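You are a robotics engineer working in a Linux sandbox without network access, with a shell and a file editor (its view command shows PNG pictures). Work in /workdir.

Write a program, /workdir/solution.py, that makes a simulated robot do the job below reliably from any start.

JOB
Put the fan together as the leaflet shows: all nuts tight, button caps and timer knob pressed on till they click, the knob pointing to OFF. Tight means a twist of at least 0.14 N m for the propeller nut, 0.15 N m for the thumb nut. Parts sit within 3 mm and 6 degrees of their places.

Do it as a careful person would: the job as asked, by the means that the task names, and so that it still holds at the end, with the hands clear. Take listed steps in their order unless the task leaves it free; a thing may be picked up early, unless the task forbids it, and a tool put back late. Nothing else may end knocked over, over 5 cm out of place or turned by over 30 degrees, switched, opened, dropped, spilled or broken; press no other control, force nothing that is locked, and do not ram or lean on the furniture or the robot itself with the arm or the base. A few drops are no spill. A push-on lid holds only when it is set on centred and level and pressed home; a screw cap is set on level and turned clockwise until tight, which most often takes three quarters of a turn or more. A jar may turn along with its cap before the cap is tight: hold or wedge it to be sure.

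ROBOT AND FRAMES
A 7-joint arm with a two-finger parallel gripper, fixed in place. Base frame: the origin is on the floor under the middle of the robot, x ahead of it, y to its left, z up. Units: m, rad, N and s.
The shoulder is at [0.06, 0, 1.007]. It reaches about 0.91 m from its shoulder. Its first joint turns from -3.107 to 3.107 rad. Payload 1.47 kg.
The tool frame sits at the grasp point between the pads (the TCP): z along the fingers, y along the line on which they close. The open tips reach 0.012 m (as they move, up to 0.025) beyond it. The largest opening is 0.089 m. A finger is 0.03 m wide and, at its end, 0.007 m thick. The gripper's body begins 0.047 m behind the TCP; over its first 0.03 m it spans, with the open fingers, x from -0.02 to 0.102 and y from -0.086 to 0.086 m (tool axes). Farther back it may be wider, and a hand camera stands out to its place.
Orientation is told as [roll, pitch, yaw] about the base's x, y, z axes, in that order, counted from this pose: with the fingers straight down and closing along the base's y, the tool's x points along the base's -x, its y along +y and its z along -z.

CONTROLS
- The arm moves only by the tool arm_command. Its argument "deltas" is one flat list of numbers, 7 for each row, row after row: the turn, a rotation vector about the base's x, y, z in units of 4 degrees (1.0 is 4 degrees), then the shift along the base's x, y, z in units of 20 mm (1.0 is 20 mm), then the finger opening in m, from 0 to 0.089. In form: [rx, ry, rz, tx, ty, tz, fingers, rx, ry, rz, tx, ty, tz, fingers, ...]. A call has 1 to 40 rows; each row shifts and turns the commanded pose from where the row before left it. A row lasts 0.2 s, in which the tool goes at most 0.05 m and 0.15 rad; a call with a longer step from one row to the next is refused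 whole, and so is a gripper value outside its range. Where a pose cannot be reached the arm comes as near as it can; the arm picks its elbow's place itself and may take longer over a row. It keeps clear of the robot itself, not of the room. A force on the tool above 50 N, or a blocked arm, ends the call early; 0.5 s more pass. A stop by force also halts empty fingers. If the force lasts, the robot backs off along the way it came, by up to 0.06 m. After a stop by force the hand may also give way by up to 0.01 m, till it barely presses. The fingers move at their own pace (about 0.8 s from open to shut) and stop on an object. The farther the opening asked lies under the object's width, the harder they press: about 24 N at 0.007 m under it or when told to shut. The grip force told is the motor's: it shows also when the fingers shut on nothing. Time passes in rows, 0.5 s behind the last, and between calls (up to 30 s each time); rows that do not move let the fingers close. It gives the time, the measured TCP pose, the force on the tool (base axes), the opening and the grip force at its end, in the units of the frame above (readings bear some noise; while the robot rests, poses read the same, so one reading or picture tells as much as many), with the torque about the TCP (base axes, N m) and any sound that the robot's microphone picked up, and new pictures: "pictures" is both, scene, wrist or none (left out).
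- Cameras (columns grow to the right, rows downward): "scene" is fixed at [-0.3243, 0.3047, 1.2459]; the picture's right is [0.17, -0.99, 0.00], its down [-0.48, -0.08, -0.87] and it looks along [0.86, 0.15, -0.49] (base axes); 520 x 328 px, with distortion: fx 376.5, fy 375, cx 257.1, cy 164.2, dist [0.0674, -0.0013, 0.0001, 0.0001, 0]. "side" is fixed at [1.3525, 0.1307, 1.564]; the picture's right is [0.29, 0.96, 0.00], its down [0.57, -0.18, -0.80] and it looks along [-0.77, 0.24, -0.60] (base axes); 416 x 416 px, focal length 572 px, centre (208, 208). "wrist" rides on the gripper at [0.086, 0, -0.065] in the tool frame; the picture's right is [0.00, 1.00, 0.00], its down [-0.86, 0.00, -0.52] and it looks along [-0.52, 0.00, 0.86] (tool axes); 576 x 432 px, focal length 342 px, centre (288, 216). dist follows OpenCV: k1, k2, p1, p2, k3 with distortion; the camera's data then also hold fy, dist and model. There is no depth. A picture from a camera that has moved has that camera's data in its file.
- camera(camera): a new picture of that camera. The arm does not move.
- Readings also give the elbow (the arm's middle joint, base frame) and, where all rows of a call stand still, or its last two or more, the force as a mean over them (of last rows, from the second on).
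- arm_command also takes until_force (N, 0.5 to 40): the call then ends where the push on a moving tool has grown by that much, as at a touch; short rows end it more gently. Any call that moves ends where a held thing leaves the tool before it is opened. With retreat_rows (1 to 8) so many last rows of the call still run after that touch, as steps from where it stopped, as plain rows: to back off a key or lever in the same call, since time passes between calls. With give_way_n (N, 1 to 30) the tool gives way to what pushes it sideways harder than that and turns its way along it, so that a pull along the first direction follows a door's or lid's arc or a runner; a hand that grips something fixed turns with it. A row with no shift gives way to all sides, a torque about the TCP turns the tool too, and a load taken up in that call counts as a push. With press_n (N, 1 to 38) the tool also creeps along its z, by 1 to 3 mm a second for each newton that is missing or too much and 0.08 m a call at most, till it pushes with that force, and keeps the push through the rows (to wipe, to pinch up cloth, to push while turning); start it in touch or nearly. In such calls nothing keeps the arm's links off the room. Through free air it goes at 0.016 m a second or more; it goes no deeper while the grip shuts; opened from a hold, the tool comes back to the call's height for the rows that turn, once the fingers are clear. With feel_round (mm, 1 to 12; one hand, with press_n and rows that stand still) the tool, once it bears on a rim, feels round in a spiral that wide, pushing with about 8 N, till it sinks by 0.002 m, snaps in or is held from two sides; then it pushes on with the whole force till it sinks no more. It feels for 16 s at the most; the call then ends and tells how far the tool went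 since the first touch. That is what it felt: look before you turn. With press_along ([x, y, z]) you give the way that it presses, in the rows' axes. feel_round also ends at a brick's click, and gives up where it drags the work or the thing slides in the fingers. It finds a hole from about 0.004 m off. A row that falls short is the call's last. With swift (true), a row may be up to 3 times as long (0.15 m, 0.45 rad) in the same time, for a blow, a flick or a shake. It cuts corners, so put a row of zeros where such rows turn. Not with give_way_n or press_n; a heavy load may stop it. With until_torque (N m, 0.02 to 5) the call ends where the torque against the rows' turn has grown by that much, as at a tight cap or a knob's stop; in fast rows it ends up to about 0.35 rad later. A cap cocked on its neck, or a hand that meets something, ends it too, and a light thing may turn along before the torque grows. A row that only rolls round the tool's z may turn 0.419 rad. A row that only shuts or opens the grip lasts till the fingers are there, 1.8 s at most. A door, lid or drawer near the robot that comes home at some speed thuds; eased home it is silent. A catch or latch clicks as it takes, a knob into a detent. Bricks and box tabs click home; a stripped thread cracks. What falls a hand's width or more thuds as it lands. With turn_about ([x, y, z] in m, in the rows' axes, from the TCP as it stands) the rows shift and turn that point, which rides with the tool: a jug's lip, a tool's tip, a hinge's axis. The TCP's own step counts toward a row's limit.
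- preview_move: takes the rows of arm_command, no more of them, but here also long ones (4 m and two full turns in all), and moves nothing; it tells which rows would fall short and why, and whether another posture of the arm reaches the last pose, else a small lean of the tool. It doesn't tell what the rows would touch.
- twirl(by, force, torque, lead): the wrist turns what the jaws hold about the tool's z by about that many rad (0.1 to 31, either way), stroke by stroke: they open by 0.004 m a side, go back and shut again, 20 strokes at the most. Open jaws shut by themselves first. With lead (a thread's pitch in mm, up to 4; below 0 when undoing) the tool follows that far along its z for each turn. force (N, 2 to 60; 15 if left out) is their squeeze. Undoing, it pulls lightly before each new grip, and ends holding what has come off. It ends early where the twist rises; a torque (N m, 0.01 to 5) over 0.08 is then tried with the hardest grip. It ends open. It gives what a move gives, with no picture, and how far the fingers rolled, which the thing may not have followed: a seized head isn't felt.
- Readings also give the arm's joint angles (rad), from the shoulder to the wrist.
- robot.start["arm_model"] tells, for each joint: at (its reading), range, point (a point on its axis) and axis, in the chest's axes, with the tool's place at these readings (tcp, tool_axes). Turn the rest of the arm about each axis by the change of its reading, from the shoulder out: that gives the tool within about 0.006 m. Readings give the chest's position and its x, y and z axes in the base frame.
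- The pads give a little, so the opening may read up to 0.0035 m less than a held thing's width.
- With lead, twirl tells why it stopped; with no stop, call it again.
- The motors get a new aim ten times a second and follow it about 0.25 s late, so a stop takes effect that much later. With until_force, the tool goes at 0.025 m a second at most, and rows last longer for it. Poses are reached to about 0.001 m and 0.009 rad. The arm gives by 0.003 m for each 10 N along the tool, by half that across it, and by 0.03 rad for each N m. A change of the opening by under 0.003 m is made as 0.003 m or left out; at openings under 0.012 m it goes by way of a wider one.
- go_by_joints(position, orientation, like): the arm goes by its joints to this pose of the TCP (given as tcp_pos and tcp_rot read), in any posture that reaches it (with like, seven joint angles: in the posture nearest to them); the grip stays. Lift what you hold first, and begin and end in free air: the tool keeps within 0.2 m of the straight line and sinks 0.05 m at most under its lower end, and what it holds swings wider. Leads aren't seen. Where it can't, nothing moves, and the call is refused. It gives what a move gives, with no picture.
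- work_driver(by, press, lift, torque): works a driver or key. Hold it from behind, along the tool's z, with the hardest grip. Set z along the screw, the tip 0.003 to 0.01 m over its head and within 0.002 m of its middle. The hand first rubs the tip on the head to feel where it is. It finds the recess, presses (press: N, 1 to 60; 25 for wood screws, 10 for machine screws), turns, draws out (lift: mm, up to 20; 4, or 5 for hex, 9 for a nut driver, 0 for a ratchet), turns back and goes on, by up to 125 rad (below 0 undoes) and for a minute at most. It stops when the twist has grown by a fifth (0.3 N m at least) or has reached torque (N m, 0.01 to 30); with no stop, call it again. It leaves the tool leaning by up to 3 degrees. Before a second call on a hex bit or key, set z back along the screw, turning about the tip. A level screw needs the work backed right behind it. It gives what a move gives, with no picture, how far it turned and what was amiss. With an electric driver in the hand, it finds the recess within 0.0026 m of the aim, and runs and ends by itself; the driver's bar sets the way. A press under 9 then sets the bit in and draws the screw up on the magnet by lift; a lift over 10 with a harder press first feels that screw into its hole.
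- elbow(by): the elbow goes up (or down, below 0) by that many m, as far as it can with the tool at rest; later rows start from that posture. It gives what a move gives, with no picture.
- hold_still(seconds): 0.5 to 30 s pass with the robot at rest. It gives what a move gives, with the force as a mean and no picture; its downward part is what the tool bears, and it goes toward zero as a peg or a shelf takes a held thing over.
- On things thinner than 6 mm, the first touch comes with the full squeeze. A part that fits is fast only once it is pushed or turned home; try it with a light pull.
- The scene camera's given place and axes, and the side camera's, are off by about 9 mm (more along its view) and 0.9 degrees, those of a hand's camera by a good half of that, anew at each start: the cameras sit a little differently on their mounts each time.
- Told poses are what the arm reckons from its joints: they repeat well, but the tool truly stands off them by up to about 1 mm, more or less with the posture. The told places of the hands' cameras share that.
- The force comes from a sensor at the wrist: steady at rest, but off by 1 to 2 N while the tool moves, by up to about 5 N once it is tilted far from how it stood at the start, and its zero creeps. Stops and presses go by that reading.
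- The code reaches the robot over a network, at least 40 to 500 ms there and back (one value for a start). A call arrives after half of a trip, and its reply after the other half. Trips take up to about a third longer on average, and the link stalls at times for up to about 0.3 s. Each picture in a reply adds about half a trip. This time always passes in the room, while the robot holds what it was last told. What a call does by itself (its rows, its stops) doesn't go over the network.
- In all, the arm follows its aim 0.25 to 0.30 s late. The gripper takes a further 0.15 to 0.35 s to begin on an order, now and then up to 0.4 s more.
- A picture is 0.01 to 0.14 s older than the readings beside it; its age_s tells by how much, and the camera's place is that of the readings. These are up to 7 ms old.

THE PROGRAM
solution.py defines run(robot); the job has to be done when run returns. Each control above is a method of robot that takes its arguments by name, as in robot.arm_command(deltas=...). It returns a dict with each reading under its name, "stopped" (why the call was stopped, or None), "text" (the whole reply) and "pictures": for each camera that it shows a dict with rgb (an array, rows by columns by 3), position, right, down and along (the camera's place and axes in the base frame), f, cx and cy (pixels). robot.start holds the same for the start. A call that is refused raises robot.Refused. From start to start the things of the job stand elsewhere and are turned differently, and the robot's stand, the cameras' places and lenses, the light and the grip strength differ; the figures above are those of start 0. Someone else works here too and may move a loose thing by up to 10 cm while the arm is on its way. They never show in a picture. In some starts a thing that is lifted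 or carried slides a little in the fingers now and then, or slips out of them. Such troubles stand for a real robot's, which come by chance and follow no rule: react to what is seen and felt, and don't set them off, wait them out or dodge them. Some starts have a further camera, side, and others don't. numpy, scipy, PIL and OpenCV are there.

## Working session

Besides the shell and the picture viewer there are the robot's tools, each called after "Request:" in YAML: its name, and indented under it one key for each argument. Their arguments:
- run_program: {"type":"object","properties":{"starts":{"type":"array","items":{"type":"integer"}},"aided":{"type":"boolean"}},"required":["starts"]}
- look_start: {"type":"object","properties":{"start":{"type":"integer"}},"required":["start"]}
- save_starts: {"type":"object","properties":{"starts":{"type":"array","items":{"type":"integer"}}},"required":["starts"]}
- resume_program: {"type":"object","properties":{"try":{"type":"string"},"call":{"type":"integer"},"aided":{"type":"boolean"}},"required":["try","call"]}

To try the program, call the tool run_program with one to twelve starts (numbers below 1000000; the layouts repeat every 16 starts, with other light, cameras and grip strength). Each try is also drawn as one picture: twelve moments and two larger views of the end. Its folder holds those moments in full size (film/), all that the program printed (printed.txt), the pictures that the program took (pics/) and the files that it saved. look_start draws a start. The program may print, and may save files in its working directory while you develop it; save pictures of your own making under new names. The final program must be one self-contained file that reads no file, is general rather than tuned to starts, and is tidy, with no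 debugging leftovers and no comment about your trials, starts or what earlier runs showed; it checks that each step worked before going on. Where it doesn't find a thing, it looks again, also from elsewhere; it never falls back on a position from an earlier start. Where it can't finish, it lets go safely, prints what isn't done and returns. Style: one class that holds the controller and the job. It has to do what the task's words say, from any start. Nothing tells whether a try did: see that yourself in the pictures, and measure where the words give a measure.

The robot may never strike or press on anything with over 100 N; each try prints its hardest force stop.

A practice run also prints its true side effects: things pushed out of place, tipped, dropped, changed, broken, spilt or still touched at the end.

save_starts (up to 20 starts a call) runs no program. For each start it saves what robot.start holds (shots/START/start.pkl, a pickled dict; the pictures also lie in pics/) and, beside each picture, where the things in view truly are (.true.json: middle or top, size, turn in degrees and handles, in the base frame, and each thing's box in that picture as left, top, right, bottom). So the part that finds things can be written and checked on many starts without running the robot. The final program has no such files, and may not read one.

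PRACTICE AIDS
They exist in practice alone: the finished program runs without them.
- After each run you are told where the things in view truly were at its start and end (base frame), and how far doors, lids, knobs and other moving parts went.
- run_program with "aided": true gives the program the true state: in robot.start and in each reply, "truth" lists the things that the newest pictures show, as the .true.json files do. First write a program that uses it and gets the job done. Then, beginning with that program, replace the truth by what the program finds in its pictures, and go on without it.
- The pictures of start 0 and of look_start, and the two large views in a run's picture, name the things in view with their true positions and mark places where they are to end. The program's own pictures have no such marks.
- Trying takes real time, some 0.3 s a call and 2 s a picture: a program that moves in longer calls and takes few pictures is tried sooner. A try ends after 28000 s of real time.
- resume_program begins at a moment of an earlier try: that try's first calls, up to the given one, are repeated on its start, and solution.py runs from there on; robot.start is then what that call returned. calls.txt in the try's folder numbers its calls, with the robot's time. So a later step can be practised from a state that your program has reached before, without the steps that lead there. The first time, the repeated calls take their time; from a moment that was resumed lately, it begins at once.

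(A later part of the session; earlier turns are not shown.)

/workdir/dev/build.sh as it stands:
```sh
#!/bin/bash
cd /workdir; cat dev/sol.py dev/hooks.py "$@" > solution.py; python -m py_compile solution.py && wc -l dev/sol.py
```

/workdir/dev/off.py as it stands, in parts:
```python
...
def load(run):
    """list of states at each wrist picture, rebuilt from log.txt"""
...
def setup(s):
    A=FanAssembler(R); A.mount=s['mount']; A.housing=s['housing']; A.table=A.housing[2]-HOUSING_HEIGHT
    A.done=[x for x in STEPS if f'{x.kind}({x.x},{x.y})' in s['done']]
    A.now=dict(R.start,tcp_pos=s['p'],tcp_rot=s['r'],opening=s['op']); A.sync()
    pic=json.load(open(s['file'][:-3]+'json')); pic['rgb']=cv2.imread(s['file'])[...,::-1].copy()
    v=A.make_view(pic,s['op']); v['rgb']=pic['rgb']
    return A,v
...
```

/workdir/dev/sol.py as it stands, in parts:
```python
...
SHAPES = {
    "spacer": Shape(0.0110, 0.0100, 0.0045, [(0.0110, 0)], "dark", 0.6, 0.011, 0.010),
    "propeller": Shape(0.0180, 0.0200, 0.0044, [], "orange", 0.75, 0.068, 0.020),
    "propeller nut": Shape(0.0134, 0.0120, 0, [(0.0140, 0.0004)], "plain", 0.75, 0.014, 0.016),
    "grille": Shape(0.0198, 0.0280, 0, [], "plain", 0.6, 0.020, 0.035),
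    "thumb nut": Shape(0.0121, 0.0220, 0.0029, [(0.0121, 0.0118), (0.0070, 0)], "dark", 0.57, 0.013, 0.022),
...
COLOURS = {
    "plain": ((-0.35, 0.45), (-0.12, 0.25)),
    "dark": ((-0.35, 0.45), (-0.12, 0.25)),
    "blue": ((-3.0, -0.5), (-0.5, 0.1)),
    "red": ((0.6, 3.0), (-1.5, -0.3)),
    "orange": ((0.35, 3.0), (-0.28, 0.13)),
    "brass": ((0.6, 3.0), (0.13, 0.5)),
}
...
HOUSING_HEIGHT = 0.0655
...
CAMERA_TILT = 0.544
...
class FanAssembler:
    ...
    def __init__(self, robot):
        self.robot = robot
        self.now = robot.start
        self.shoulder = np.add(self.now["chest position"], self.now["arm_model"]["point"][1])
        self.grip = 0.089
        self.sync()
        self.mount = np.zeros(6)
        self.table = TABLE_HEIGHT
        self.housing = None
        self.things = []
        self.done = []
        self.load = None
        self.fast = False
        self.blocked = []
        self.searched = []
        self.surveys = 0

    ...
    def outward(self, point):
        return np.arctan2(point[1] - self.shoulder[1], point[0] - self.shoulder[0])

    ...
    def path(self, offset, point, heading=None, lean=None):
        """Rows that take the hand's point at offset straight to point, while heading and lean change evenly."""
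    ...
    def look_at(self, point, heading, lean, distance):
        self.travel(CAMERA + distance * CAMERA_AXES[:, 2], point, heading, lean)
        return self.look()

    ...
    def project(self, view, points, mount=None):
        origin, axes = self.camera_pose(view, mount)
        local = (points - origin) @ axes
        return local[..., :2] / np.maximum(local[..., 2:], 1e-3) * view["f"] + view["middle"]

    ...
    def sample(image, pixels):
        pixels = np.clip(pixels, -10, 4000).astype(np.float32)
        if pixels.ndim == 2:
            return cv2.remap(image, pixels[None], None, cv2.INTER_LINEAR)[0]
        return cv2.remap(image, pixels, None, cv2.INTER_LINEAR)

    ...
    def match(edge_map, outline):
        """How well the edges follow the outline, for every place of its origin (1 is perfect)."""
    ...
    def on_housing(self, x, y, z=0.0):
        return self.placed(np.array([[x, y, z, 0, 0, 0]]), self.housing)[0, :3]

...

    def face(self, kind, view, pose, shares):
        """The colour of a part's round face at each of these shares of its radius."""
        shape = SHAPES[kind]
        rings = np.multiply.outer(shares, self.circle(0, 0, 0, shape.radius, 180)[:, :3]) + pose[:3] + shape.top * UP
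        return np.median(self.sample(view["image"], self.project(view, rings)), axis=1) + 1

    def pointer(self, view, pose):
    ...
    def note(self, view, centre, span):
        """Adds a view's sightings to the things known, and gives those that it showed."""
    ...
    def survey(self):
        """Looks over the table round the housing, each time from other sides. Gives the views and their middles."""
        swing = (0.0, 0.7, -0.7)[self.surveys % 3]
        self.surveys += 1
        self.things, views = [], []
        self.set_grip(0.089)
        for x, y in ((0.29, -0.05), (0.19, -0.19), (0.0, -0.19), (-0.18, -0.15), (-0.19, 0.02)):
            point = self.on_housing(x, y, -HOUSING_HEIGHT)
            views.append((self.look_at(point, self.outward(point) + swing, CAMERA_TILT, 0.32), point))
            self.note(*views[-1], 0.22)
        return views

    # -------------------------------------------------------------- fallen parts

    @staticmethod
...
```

```bash
cd /workdir; python - <<'EOF'
p='dev/sol.py'; s=open(p).read()
def rep(a,b):
    global s
    assert s.count(a)==1,a
    s=s.replace(a,b)
rep('''        self.mount = np.zeros(6)
''','''        self.mount = np.zeros(6)
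        self.gains = np.ones(3)
''')
rep('''        return np.median(self.sample(view["image"], self.project(view, rings)), axis=1) + 1
''','''        return self.gains * np.median(self.sample(view["image"], self.project(view, rings)), axis=1) + 1
''')
rep('''    def face(self, kind, view, pose, shares):
''','''    def balance_colours(self, views):
        """The table in front of the housing is grey. That tells the colour cast of the light and the camera."""
        points = np.array([self.on_housing(x, y, -HOUSING_HEIGHT)
                           for x in np.arange(0, 0.35, 0.01) for y in np.arange(-0.22, -0.11, 0.01)])
        colours = []
        for view in views:
            pixels = self.project(view, points)
            colours.append(self.sample(view["image"], pixels)[self.sample(view["free"], pixels) > 0])
        grey = np.median(np.vstack(colours), axis=0) + 1
        self.gains = grey.mean() / grey

    def face(self, kind, view, pose, shares):
''')
rep('''            views.append((self.look_at(point, self.outward(point) + swing, CAMERA_TILT, 0.32), point))
            self.note(*views[-1], 0.22)
        return views
''','''            views.append((self.look_at(point, self.outward(point) + swing, CAMERA_TILT, 0.32), point))
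        self.balance_colours([view for view, _ in views])
        for view, point in views:
            self.note(view, point, 0.22)
        return views
''')
open(p,'w').write(s)
EOF
cat > dev/t18.py <<'EOF'
from off import *
def tint(c): r,g,b=c; return np.array([r-b,g-(r+b)/2])*3/(r+g+b)
raw={};bal={};bright={}
for run in sorted(glob.glob('runs/0[35][0359]_start*')):
    if not os.path.exists(run+'/log.txt') or run[5:8] not in ('039','050','053','055'): continue
    S=load(run); V=[setup(s) for s in S.values() if s['housing'] is not None and 'p' in s and 'step' not in s]
    A=V[-1][0]; A.balance_colours([v for _,v in V[-5:]]); gains=A.gains
    def add(kind,A,v,pose):
        for c in A.face(kind,v,pose,(0.6,0.82)):
            raw.setdefault(kind,[]).append(tint(c)); bal.setdefault(kind,[]).append(tint(c*gains)); bright.setdefault(kind,[]).append(c.mean())
    for n,s in S.items():
        m=re.match(r"<< (still_there|seen_close) (\[.*\]) True",s['next'])
        if m:
            A,v=setup(s); t=eval(m[2])[0]; add(t['kind'],A,v,np.array(t['pose']))
    A,v=V[-2]; 
    for kind,x,y in (("lamp's filler cap",-0.24,-0.155),):
        add(kind,A,v,np.r_[A.on_housing(x,y)[:2],A.table,0])
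for k in raw:
    r,b=np.array(raw[k]),np.array(bal[k]); q=lambda a:np.percentile(a,[0,2,50,98,100]).round(2)
    print(k,len(r),COLOURS[SHAPES[k].colour],'\n   raw',q(r[:,0]),q(r[:,1]),'\n   bal',q(b[:,0]),q(b[:,1]),'bright',q(bright[k]))
EOF
python dev/t18.py
```

```text
spacer 202 ((-0.35, 0.45), (-0.12, 0.25)) 
   raw [-0.47 -0.16  0.04  0.23  0.35] [-0.03 -0.01  0.04  0.17  0.37] 
   bal [-0.62 -0.08  0.03  0.17  0.19] [-0.03 -0.02  0.02  0.12  0.29] bright [  5.87   9.2   31.64  87.71 181.46]
propeller 198 ((0.35, 3.0), (-0.28, 0.13)) 
   raw [0.64 0.71 1.06 1.49 1.58] [-0.12 -0.11 -0.07 -0.01  0.02] 
   bal [0.7  0.72 1.03 1.46 1.53] [-0.13 -0.12 -0.09 -0.04 -0.02] bright [ 40.56  44.86  85.64 130.18 135.45]
propeller nut 198 ((-0.35, 0.45), (-0.12, 0.25)) 
   raw [0.04 0.05 0.19 0.34 0.36] [0.03 0.04 0.07 0.13 0.15] 
   bal [0.07 0.08 0.19 0.25 0.28] [0.02 0.02 0.05 0.1  0.1 ] bright [ 42.82  47.01 100.09 168.04 202.31]
grille 200 ((-0.35, 0.45), (-0.12, 0.25)) 
   raw [0.04 0.05 0.2  0.35 0.41] [0.03 0.03 0.07 0.12 0.12] 
   bal [0.08 0.09 0.19 0.28 0.3 ] [0.02 0.02 0.04 0.08 0.09] bright [ 45.83  53.33 106.05 164.78 171.34]
thumb nut 774 ((-0.35, 0.45), (-0.12, 0.25)) 
   raw [-0.18 -0.14  0.02  0.2   0.25] [-0.02 -0.01  0.03  0.11  0.15] 
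   bal [-0.12 -0.09  0.01  0.1   0.14] [-0.04 -0.02  0.    0.08  0.12] bright [ 10.87  14.84  40.96  81.11 101.63]
blue cap 188 ((-3.0, -0.5), (-0.5, 0.1)) 
   raw [-1.54 -1.48 -0.95 -0.58 -0.38] [-0.19 -0.18 -0.13 -0.03  0.31] 
   bal [-1.58 -1.52 -0.96 -0.64 -0.46] [-0.23 -0.2  -0.15 -0.08  0.27] bright [14.98 19.22 49.16 88.62 95.58]
white cap 180 ((-0.35, 0.45), (-0.12, 0.25)) 
   raw [-0.04 -0.03  0.11  0.25  0.28] [0.01 0.01 0.05 0.09 0.11] 
   bal [-0.01 -0.01  0.1   0.17  0.17] [-0.    0.    0.02  0.08  0.08] bright [ 48.67  51.32 114.39 178.25 191.61]
red cap 186 ((0.6, 3.0), (-1.5, -0.3)) 
   raw [-0.18  1.01  1.33  2.    2.13] [-0.95 -0.83 -0.58 -0.46  0.12] 
   bal [-0.11  1.04  1.33  1.9   2.09] [-0.95 -0.82 -0.6  -0.48  0.11] bright [17.47 20.99 46.82 80.55 93.51]
knob 180 ((-0.35, 0.45), (-0.12, 0.25)) 
   raw [-0.19 -0.13  0.06  0.36  0.39] [-0.02 -0.01  0.03  0.13  0.18] 
   bal [-0.07 -0.06  0.05  0.19  0.23] [-0.03 -0.02  0.01  0.1   0.12] bright [ 6.37  9.97 31.79 67.23 74.66]
lamp's filler cap 96 ((0.6, 3.0), (0.13, 0.5)) 
   raw [0.93 0.95 1.12 1.32 1.34] [0.12 0.18 0.23 0.28 0.28] 
   bal [0.87 0.92 1.11 1.26 1.27] [0.13 0.17 0.21 0.25 0.26] bright [ 64.62  71.26 108.04 155.94 165.13]
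```

```bash
cd /workdir; python - <<'EOF'
p='dev/sol.py'; s=open(p).read()
def rep(a,b):
    global s
    assert s.count(a)==1,a
    s=s.replace(a,b)
rep('"blue": ((-3.0, -0.5), (-0.5, 0.1))','"blue": ((-3.0, -0.45), (-0.5, 0.1))')
rep('"orange": ((0.35, 3.0), (-0.28, 0.13))','"orange": ((0.35, 3.0), (-0.28, 0.07))')
rep('"brass": ((0.6, 3.0), (0.13, 0.5))','"brass": ((0.6, 3.0), (0.07, 0.5))')
open(p,'w').write(s)
EOF
dev/build.sh; head -c 700 shots/207/pics/000_wrist.true.json; echo; cat shots/207/pics/000_wrist.json | tr -d ' \n' | head -c 500
```

```text
1261 dev/sol.py
{"time_s": 0.0, "things": [{"name": "shaft spacer", "centre": [0.295, 0.426, 0.745], "size": [0.022, 0.022, 0.01], "yaw": 27.0, "tilt": 0, "foot_top_z": [0.74, 0.75], "box": [325, 4, 347, 29]}, {"name": "orange propeller", "centre": [0.628, 0.462, 0.75], "size": [0.134, 0.132, 0.02], "yaw": -10.0, "tilt": 0, "foot_top_z": [0.74, 0.76], "box": [298, 235, 388, 304]}, {"name": "front grille", "centre": [0.6, 0.663, 0.757], "size": [0.17, 0.17, 0.035], "yaw": 0.0, "tilt": 0, "foot_top_z": [0.74, 0.775], "box": [413, 203, 557, 296]}, {"name": "propeller nut", "centre": [0.345, 0.433, 0.748], "size": [0.028, 0.028, 0.016], "yaw": 136.0, "tilt": 0, "foot_top_z": [0.74, 0.755], "box": [326, 55, 352,
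{"position":[0.2959,0.3722,1.1438],"right":[0.0018,1.0,-0.0038],"down":[0.8562,0.0005,0.5166],"along":[0.5166,-0.0043,-0.8562],"f":341.5,"cx":288.0,"cy":216.0,"age_s":0.023}
```

Request:
save_starts:
  starts: [243,300,301,302,303,304,305,306,307,308,309,310,311,312,313,314,315,316,317,318]

```text
shots/243: start.pkl, pics/000_scene.true.json, pics/000_wrist.true.json, pics/000_side.true.json
shots/300: start.pkl, pics/000_scene.true.json, pics/000_wrist.true.json, pics/000_side.true.json
shots/301: start.pkl, pics/000_scene.true.json, pics/000_wrist.true.json, pics/000_side.true.json
shots/302: start.pkl, pics/000_scene.true.json, pics/000_wrist.true.json, pics/000_side.true.json
shots/303: start.pkl, pics/000_scene.true.json, pics/000_wrist.true.json, pics/000_side.true.json
shots/304: start.pkl, pics/000_scene.true.json, pics/000_wrist.true.json, pics/000_side.true.json
shots/305: start.pkl, pics/000_scene.true.json, pics/000_wrist.true.json, pics/000_side.true.json
shots/306: start.pkl, pics/000_scene.true.json, pics/000_wrist.true.json, pics/000_side.true.json
shots/307: start.pkl, pics/000_scene.true.json, pics/000_wrist.true.json, pics/000_side.true.json
shots/308: start.pkl, pics/000_scene.true.json, pics/000_wrist.true.json, pics/000_side.true.json
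shots/309: start.pkl, pics/000_scene.true.json, pics/000_wrist.true.json, pics/000_side.true.json
shots/310: start.pkl, pics/000_scene.true.json, pics/000_wrist.true.json, pics/000_side.true.json
shots/311: start.pkl, pics/000_scene.true.json, pics/000_wrist.true.json, pics/000_side.true.json
shots/312: start.pkl, pics/000_scene.true.json, pics/000_wrist.true.json, pics/000_side.true.json
shots/313: start.pkl, pics/000_scene.true.json, pics/000_wrist.true.json, pics/000_side.true.json
shots/314: start.pkl, pics/000_scene.true.json, pics/000_wrist.true.json, pics/000_side.true.json
shots/315: start.pkl, pics/000_scene.true.json, pics/000_wrist.true.json, pics/000_side.true.json
shots/316: start.pkl, pics/000_scene.true.json, pics/000_wrist.true.json, pics/000_side.true.json
shots/317: start.pkl, pics/000_scene.true.json, pics/000_wrist.true.json, pics/000_side.true.json
shots/318: start.pkl, pics/000_scene.true.json, pics/000_wrist.true.json, pics/000_side.true.json
```

Request:
save_starts:
  starts: [319,320,321,322,323,324,325,326,327,328,329,330,331,332,333,334,335,336,337,338]

```text
shots/319: start.pkl, pics/000_scene.true.json, pics/000_wrist.true.json, pics/000_side.true.json
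shots/320: start.pkl, pics/000_scene.true.json, pics/000_wrist.true.json, pics/000_side.true.json
shots/321: start.pkl, pics/000_scene.true.json, pics/000_wrist.true.json, pics/000_side.true.json
shots/322: start.pkl, pics/000_scene.true.json, pics/000_wrist.true.json, pics/000_side.true.json
shots/323: start.pkl, pics/000_scene.true.json, pics/000_wrist.true.json, pics/000_side.true.json
shots/324: start.pkl, pics/000_scene.true.json, pics/000_wrist.true.json, pics/000_side.true.json
shots/325: start.pkl, pics/000_scene.true.json, pics/000_wrist.true.json, pics/000_side.true.json
shots/326: start.pkl, pics/000_scene.true.json, pics/000_wrist.true.json, pics/000_side.true.json
shots/327: start.pkl, pics/000_scene.true.json, pics/000_wrist.true.json, pics/000_side.true.json
shots/328: start.pkl, pics/000_scene.true.json, pics/000_wrist.true.json, pics/000_side.true.json
shots/329: start.pkl, pics/000_scene.true.json, pics/000_wrist.true.json, pics/000_side.true.json
shots/330: start.pkl, pics/000_scene.true.json, pics/000_wrist.true.json, pics/000_side.true.json
shots/331: start.pkl, pics/000_scene.true.json, pics/000_wrist.true.json, pics/000_side.true.json
shots/332: start.pkl, pics/000_scene.true.json, pics/000_wrist.true.json, pics/000_side.true.json
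shots/333: start.pkl, pics/000_scene.true.json, pics/000_wrist.true.json, pics/000_side.true.json
shots/334: start.pkl, pics/000_scene.true.json, pics/000_wrist.true.json, pics/000_side.true.json
shots/335: start.pkl, pics/000_scene.true.json, pics/000_wrist.true.json, pics/000_side.true.json
shots/336: start.pkl, pics/000_scene.true.json, pics/000_wrist.true.json, pics/000_side.true.json
shots/337: start.pkl, pics/000_scene.true.json, pics/000_wrist.true.json, pics/000_side.true.json
shots/338: start.pkl, pics/000_scene.true.json, pics/000_wrist.true.json, pics/000_side.true.json
```

Request:
save_starts:
  starts: [339,340,341,342,343,344,345,346,347,348,349,350,351,352,353,354,355,356,357,358]

```text
shots/339: start.pkl, pics/000_scene.true.json, pics/000_wrist.true.json, pics/000_side.true.json
shots/340: start.pkl, pics/000_scene.true.json, pics/000_wrist.true.json, pics/000_side.true.json
shots/341: start.pkl, pics/000_scene.true.json, pics/000_wrist.true.json, pics/000_side.true.json
shots/342: start.pkl, pics/000_scene.true.json, pics/000_wrist.true.json, pics/000_side.true.json
shots/343: start.pkl, pics/000_scene.true.json, pics/000_wrist.true.json, pics/000_side.true.json
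shots/344: start.pkl, pics/000_scene.true.json, pics/000_wrist.true.json, pics/000_side.true.json
shots/345: start.pkl, pics/000_scene.true.json, pics/000_wrist.true.json, pics/000_side.true.json
shots/346: start.pkl, pics/000_scene.true.json, pics/000_wrist.true.json, pics/000_side.true.json
shots/347: start.pkl, pics/000_scene.true.json, pics/000_wrist.true.json, pics/000_side.true.json
shots/348: start.pkl, pics/000_scene.true.json, pics/000_wrist.true.json, pics/000_side.true.json
shots/349: start.pkl, pics/000_scene.true.json, pics/000_wrist.true.json, pics/000_side.true.json
shots/350: start.pkl, pics/000_scene.true.json, pics/000_wrist.true.json, pics/000_side.true.json
shots/351: start.pkl, pics/000_scene.true.json, pics/000_wrist.true.json, pics/000_side.true.json
shots/352: start.pkl, pics/000_scene.true.json, pics/000_wrist.true.json, pics/000_side.true.json
shots/353: start.pkl, pics/000_scene.true.json, pics/000_wrist.true.json, pics/000_side.true.json
shots/354: start.pkl, pics/000_scene.true.json, pics/000_wrist.true.json, pics/000_side.true.json
shots/355: start.pkl, pics/000_scene.true.json, pics/000_wrist.true.json, pics/000_side.true.json
shots/356: start.pkl, pics/000_scene.true.json, pics/000_wrist.true.json, pics/000_side.true.json
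shots/357: start.pkl, pics/000_scene.true.json, pics/000_wrist.true.json, pics/000_side.true.json
shots/358: start.pkl, pics/000_scene.true.json, pics/000_wrist.true.json, pics/000_side.true.json
```

Request:
save_starts:
  starts: [359,360,361,362,363,364,365,366,367,368,369,370,371,372,373,374,375,376,377,378]

```text
shots/359: start.pkl, pics/000_scene.true.json, pics/000_wrist.true.json, pics/000_side.true.json
shots/360: start.pkl, pics/000_scene.true.json, pics/000_wrist.true.json, pics/000_side.true.json
shots/361: start.pkl, pics/000_scene.true.json, pics/000_wrist.true.json, pics/000_side.true.json
shots/362: start.pkl, pics/000_scene.true.json, pics/000_wrist.true.json, pics/000_side.true.json
shots/363: start.pkl, pics/000_scene.true.json, pics/000_wrist.true.json, pics/000_side.true.json
shots/364: start.pkl, pics/000_scene.true.json, pics/000_wrist.true.json, pics/000_side.true.json
shots/365: start.pkl, pics/000_scene.true.json, pics/000_wrist.true.json, pics/000_side.true.json
shots/366: start.pkl, pics/000_scene.true.json, pics/000_wrist.true.json, pics/000_side.true.json
shots/367: start.pkl, pics/000_scene.true.json, pics/000_wrist.true.json, pics/000_side.true.json
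shots/368: start.pkl, pics/000_scene.true.json, pics/000_wrist.true.json, pics/000_side.true.json
shots/369: start.pkl, pics/000_scene.true.json, pics/000_wrist.true.json, pics/000_side.true.json
shots/370: start.pkl, pics/000_scene.true.json, pics/000_wrist.true.json, pics/000_side.true.json
shots/371: start.pkl, pics/000_scene.true.json, pics/000_wrist.true.json, pics/000_side.true.json
shots/372: start.pkl, pics/000_scene.true.json, pics/000_wrist.true.json, pics/000_side.true.json
shots/373: start.pkl, pics/000_scene.true.json, pics/000_wrist.true.json, pics/000_side.true.json
shots/374: start.pkl, pics/000_scene.true.json, pics/000_wrist.true.json, pics/000_side.true.json
shots/375: start.pkl, pics/000_scene.true.json, pics/000_wrist.true.json, pics/000_side.true.json
shots/376: start.pkl, pics/000_scene.true.json, pics/000_wrist.true.json, pics/000_side.true.json
shots/377: start.pkl, pics/000_scene.true.json, pics/000_wrist.true.json, pics/000_side.true.json
shots/378: start.pkl, pics/000_scene.true.json, pics/000_wrist.true.json, pics/000_side.true.json
```

Request:
save_starts:
  starts: [379,380,381,382,383,384,385,386,387,388,389,390,391,392,393,394,395,396,397,398]

```text
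shots/379: start.pkl, pics/000_scene.true.json, pics/000_wrist.true.json, pics/000_side.true.json
shots/380: start.pkl, pics/000_scene.true.json, pics/000_wrist.true.json, pics/000_side.true.json
shots/381: start.pkl, pics/000_scene.true.json, pics/000_wrist.true.json, pics/000_side.true.json
shots/382: start.pkl, pics/000_scene.true.json, pics/000_wrist.true.json, pics/000_side.true.json
shots/383: start.pkl, pics/000_scene.true.json, pics/000_wrist.true.json, pics/000_side.true.json
shots/384: start.pkl, pics/000_scene.true.json, pics/000_wrist.true.json, pics/000_side.true.json
shots/385: start.pkl, pics/000_scene.true.json, pics/000_wrist.true.json, pics/000_side.true.json
shots/386: start.pkl, pics/000_scene.true.json, pics/000_wrist.true.json, pics/000_side.true.json
shots/387: start.pkl, pics/000_scene.true.json, pics/000_wrist.true.json, pics/000_side.true.json
shots/388: start.pkl, pics/000_scene.true.json, pics/000_wrist.true.json, pics/000_side.true.json
shots/389: start.pkl, pics/000_scene.true.json, pics/000_wrist.true.json, pics/000_side.true.json
shots/390: start.pkl, pics/000_scene.true.json, pics/000_wrist.true.json, pics/000_side.true.json
shots/391: start.pkl, pics/000_scene.true.json, pics/000_wrist.true.json, pics/000_side.true.json
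shots/392: start.pkl, pics/000_scene.true.json, pics/000_wrist.true.json, pics/000_side.true.json
shots/393: start.pkl, pics/000_scene.true.json, pics/000_wrist.true.json, pics/000_side.true.json
shots/394: start.pkl, pics/000_scene.true.json, pics/000_wrist.true.json, pics/000_side.true.json
shots/395: start.pkl, pics/000_scene.true.json, pics/000_wrist.true.json, pics/000_side.true.json
shots/396: start.pkl, pics/000_scene.true.json, pics/000_wrist.true.json, pics/000_side.true.json
shots/397: start.pkl, pics/000_scene.true.json, pics/000_wrist.true.json, pics/000_side.true.json
shots/398: start.pkl, pics/000_scene.true.json, pics/000_wrist.true.json, pics/000_side.true.json
```

```bash
cd /workdir; cat > dev/t19.py <<'EOF'
import glob,json,cv2,numpy as np,os
def tint(c): r,g,b=c; return np.array([r-b,g-(r+b)/2])*3/(r+g+b)
rows=[]
for d in sorted(glob.glob('shots/[23]??')):
    p=json.load(open(d+'/pics/000_wrist.json')); im=cv2.imread(d+'/pics/000_wrist.png')[...,::-1].astype(np.float32)
    T=json.load(open(d+'/pics/000_wrist.true.json'))['things']
    P=np.array([t['centre'] for t in T if t['name'] in('thumb nut','timer knob','propeller nut','shaft spacer') or 'button' in t['name']])
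    if not len(P): print(d,'none'); continue
    P=P[P[:,0]>0.15] if (P[:,0]>0.15).any() else P
    pts=np.array([[x+0.024*np.cos(a),y+0.024*np.sin(a),0.74] for x,y,_ in P for a in np.arange(24)*np.pi/12])
    L=(pts-p['position'])@np.array([p['right'],p['down'],p['along']]).T; px=(L[:,:2]/L[:,2:]*p['f']+[p['cx'],p['cy']]).astype(int)
    ok=(px>2).all(1)&(px[:,0]<573)&(px[:,1]<429); px=px[ok]
    c=np.median(im[px[:,1],px[:,0]],0)
    g=im.mean(2); hp=g-cv2.GaussianBlur(g,(0,0),1.5); grain=np.median(np.abs(hp[px[:,1],px[:,0]]))
    def gr(s): b=cv2.GaussianBlur(g,(0,0),s); return np.hypot(cv2.Sobel(b,5,1,0),cv2.Sobel(b,5,0,1))
    a,b=gr(0.5),gr(2.0); m=b>np.percentile(b,99.3); sharp=np.percentile(a[m],90)/np.percentile(b[m],90)
    rows.append((int(d[6:]),*tint(c),c.mean(),grain,grain/c.mean()*100,sharp,(im.max(2)>252).mean()))
R=np.array(rows)
for i,n in enumerate(['rb','g','bright','grain','relgrain','sharp','clip'],1):
    o=R[np.argsort(R[:,i])]; f=lambda r:f'{int(r[0])}:{r[i]:.2f}'
    print(n,'low',*map(f,o[:4]),'| median',f'{np.median(R[:,i]):.2f}','| high',*map(f,o[-4:]))
EOF
python dev/t19.py
```

```text
rb low 378:-0.22 372:-0.18 364:-0.17 385:-0.16 | median -0.04 | high 327:0.09 359:0.10 303:0.26 243:0.27
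g low 243:-0.04 378:-0.02 385:-0.01 303:-0.01 | median 0.02 | high 361:0.04 337:0.04 384:0.05 394:0.05
bright low 335:87.67 378:94.17 382:95.33 345:96.33 | median 135.67 | high 368:228.33 391:239.17 316:254.50 315:254.67
grain low 316:0.40 315:0.41 346:0.63 317:0.66 | median 1.26 | high 374:2.49 383:2.67 311:2.72 357:2.81
relgrain low 316:0.16 315:0.16 391:0.33 368:0.33 | median 0.97 | high 311:1.94 383:1.95 357:1.97 335:2.16
sharp low 338:1.68 385:1.80 372:1.86 207:1.90 | median 2.30 | high 308:3.01 345:3.07 327:3.11 322:3.16
clip low 207:0.00 302:0.00 328:0.00 318:0.00 | median 0.01 | high 363:0.05 316:0.06 391:0.07 315:0.08
```

```bash
cd /workdir; python - <<'EOF'
import cv2,numpy as np
ims=[]
for n in (315,316,391,368,335,378,338,357,303):
    im=cv2.resize(cv2.imread(f'shots/{n}/pics/000_wrist.png'),(384,288),interpolation=cv2.INTER_AREA); cv2.putText(im,str(n),(5,20),0,0.7,(0,0,255),2); ims.append(im)
cv2.imwrite('tmp/a.png',np.vstack([np.hstack(ims[i:i+3]) for i in (0,3,6)]))
EOF
```

```text
(no output)
```

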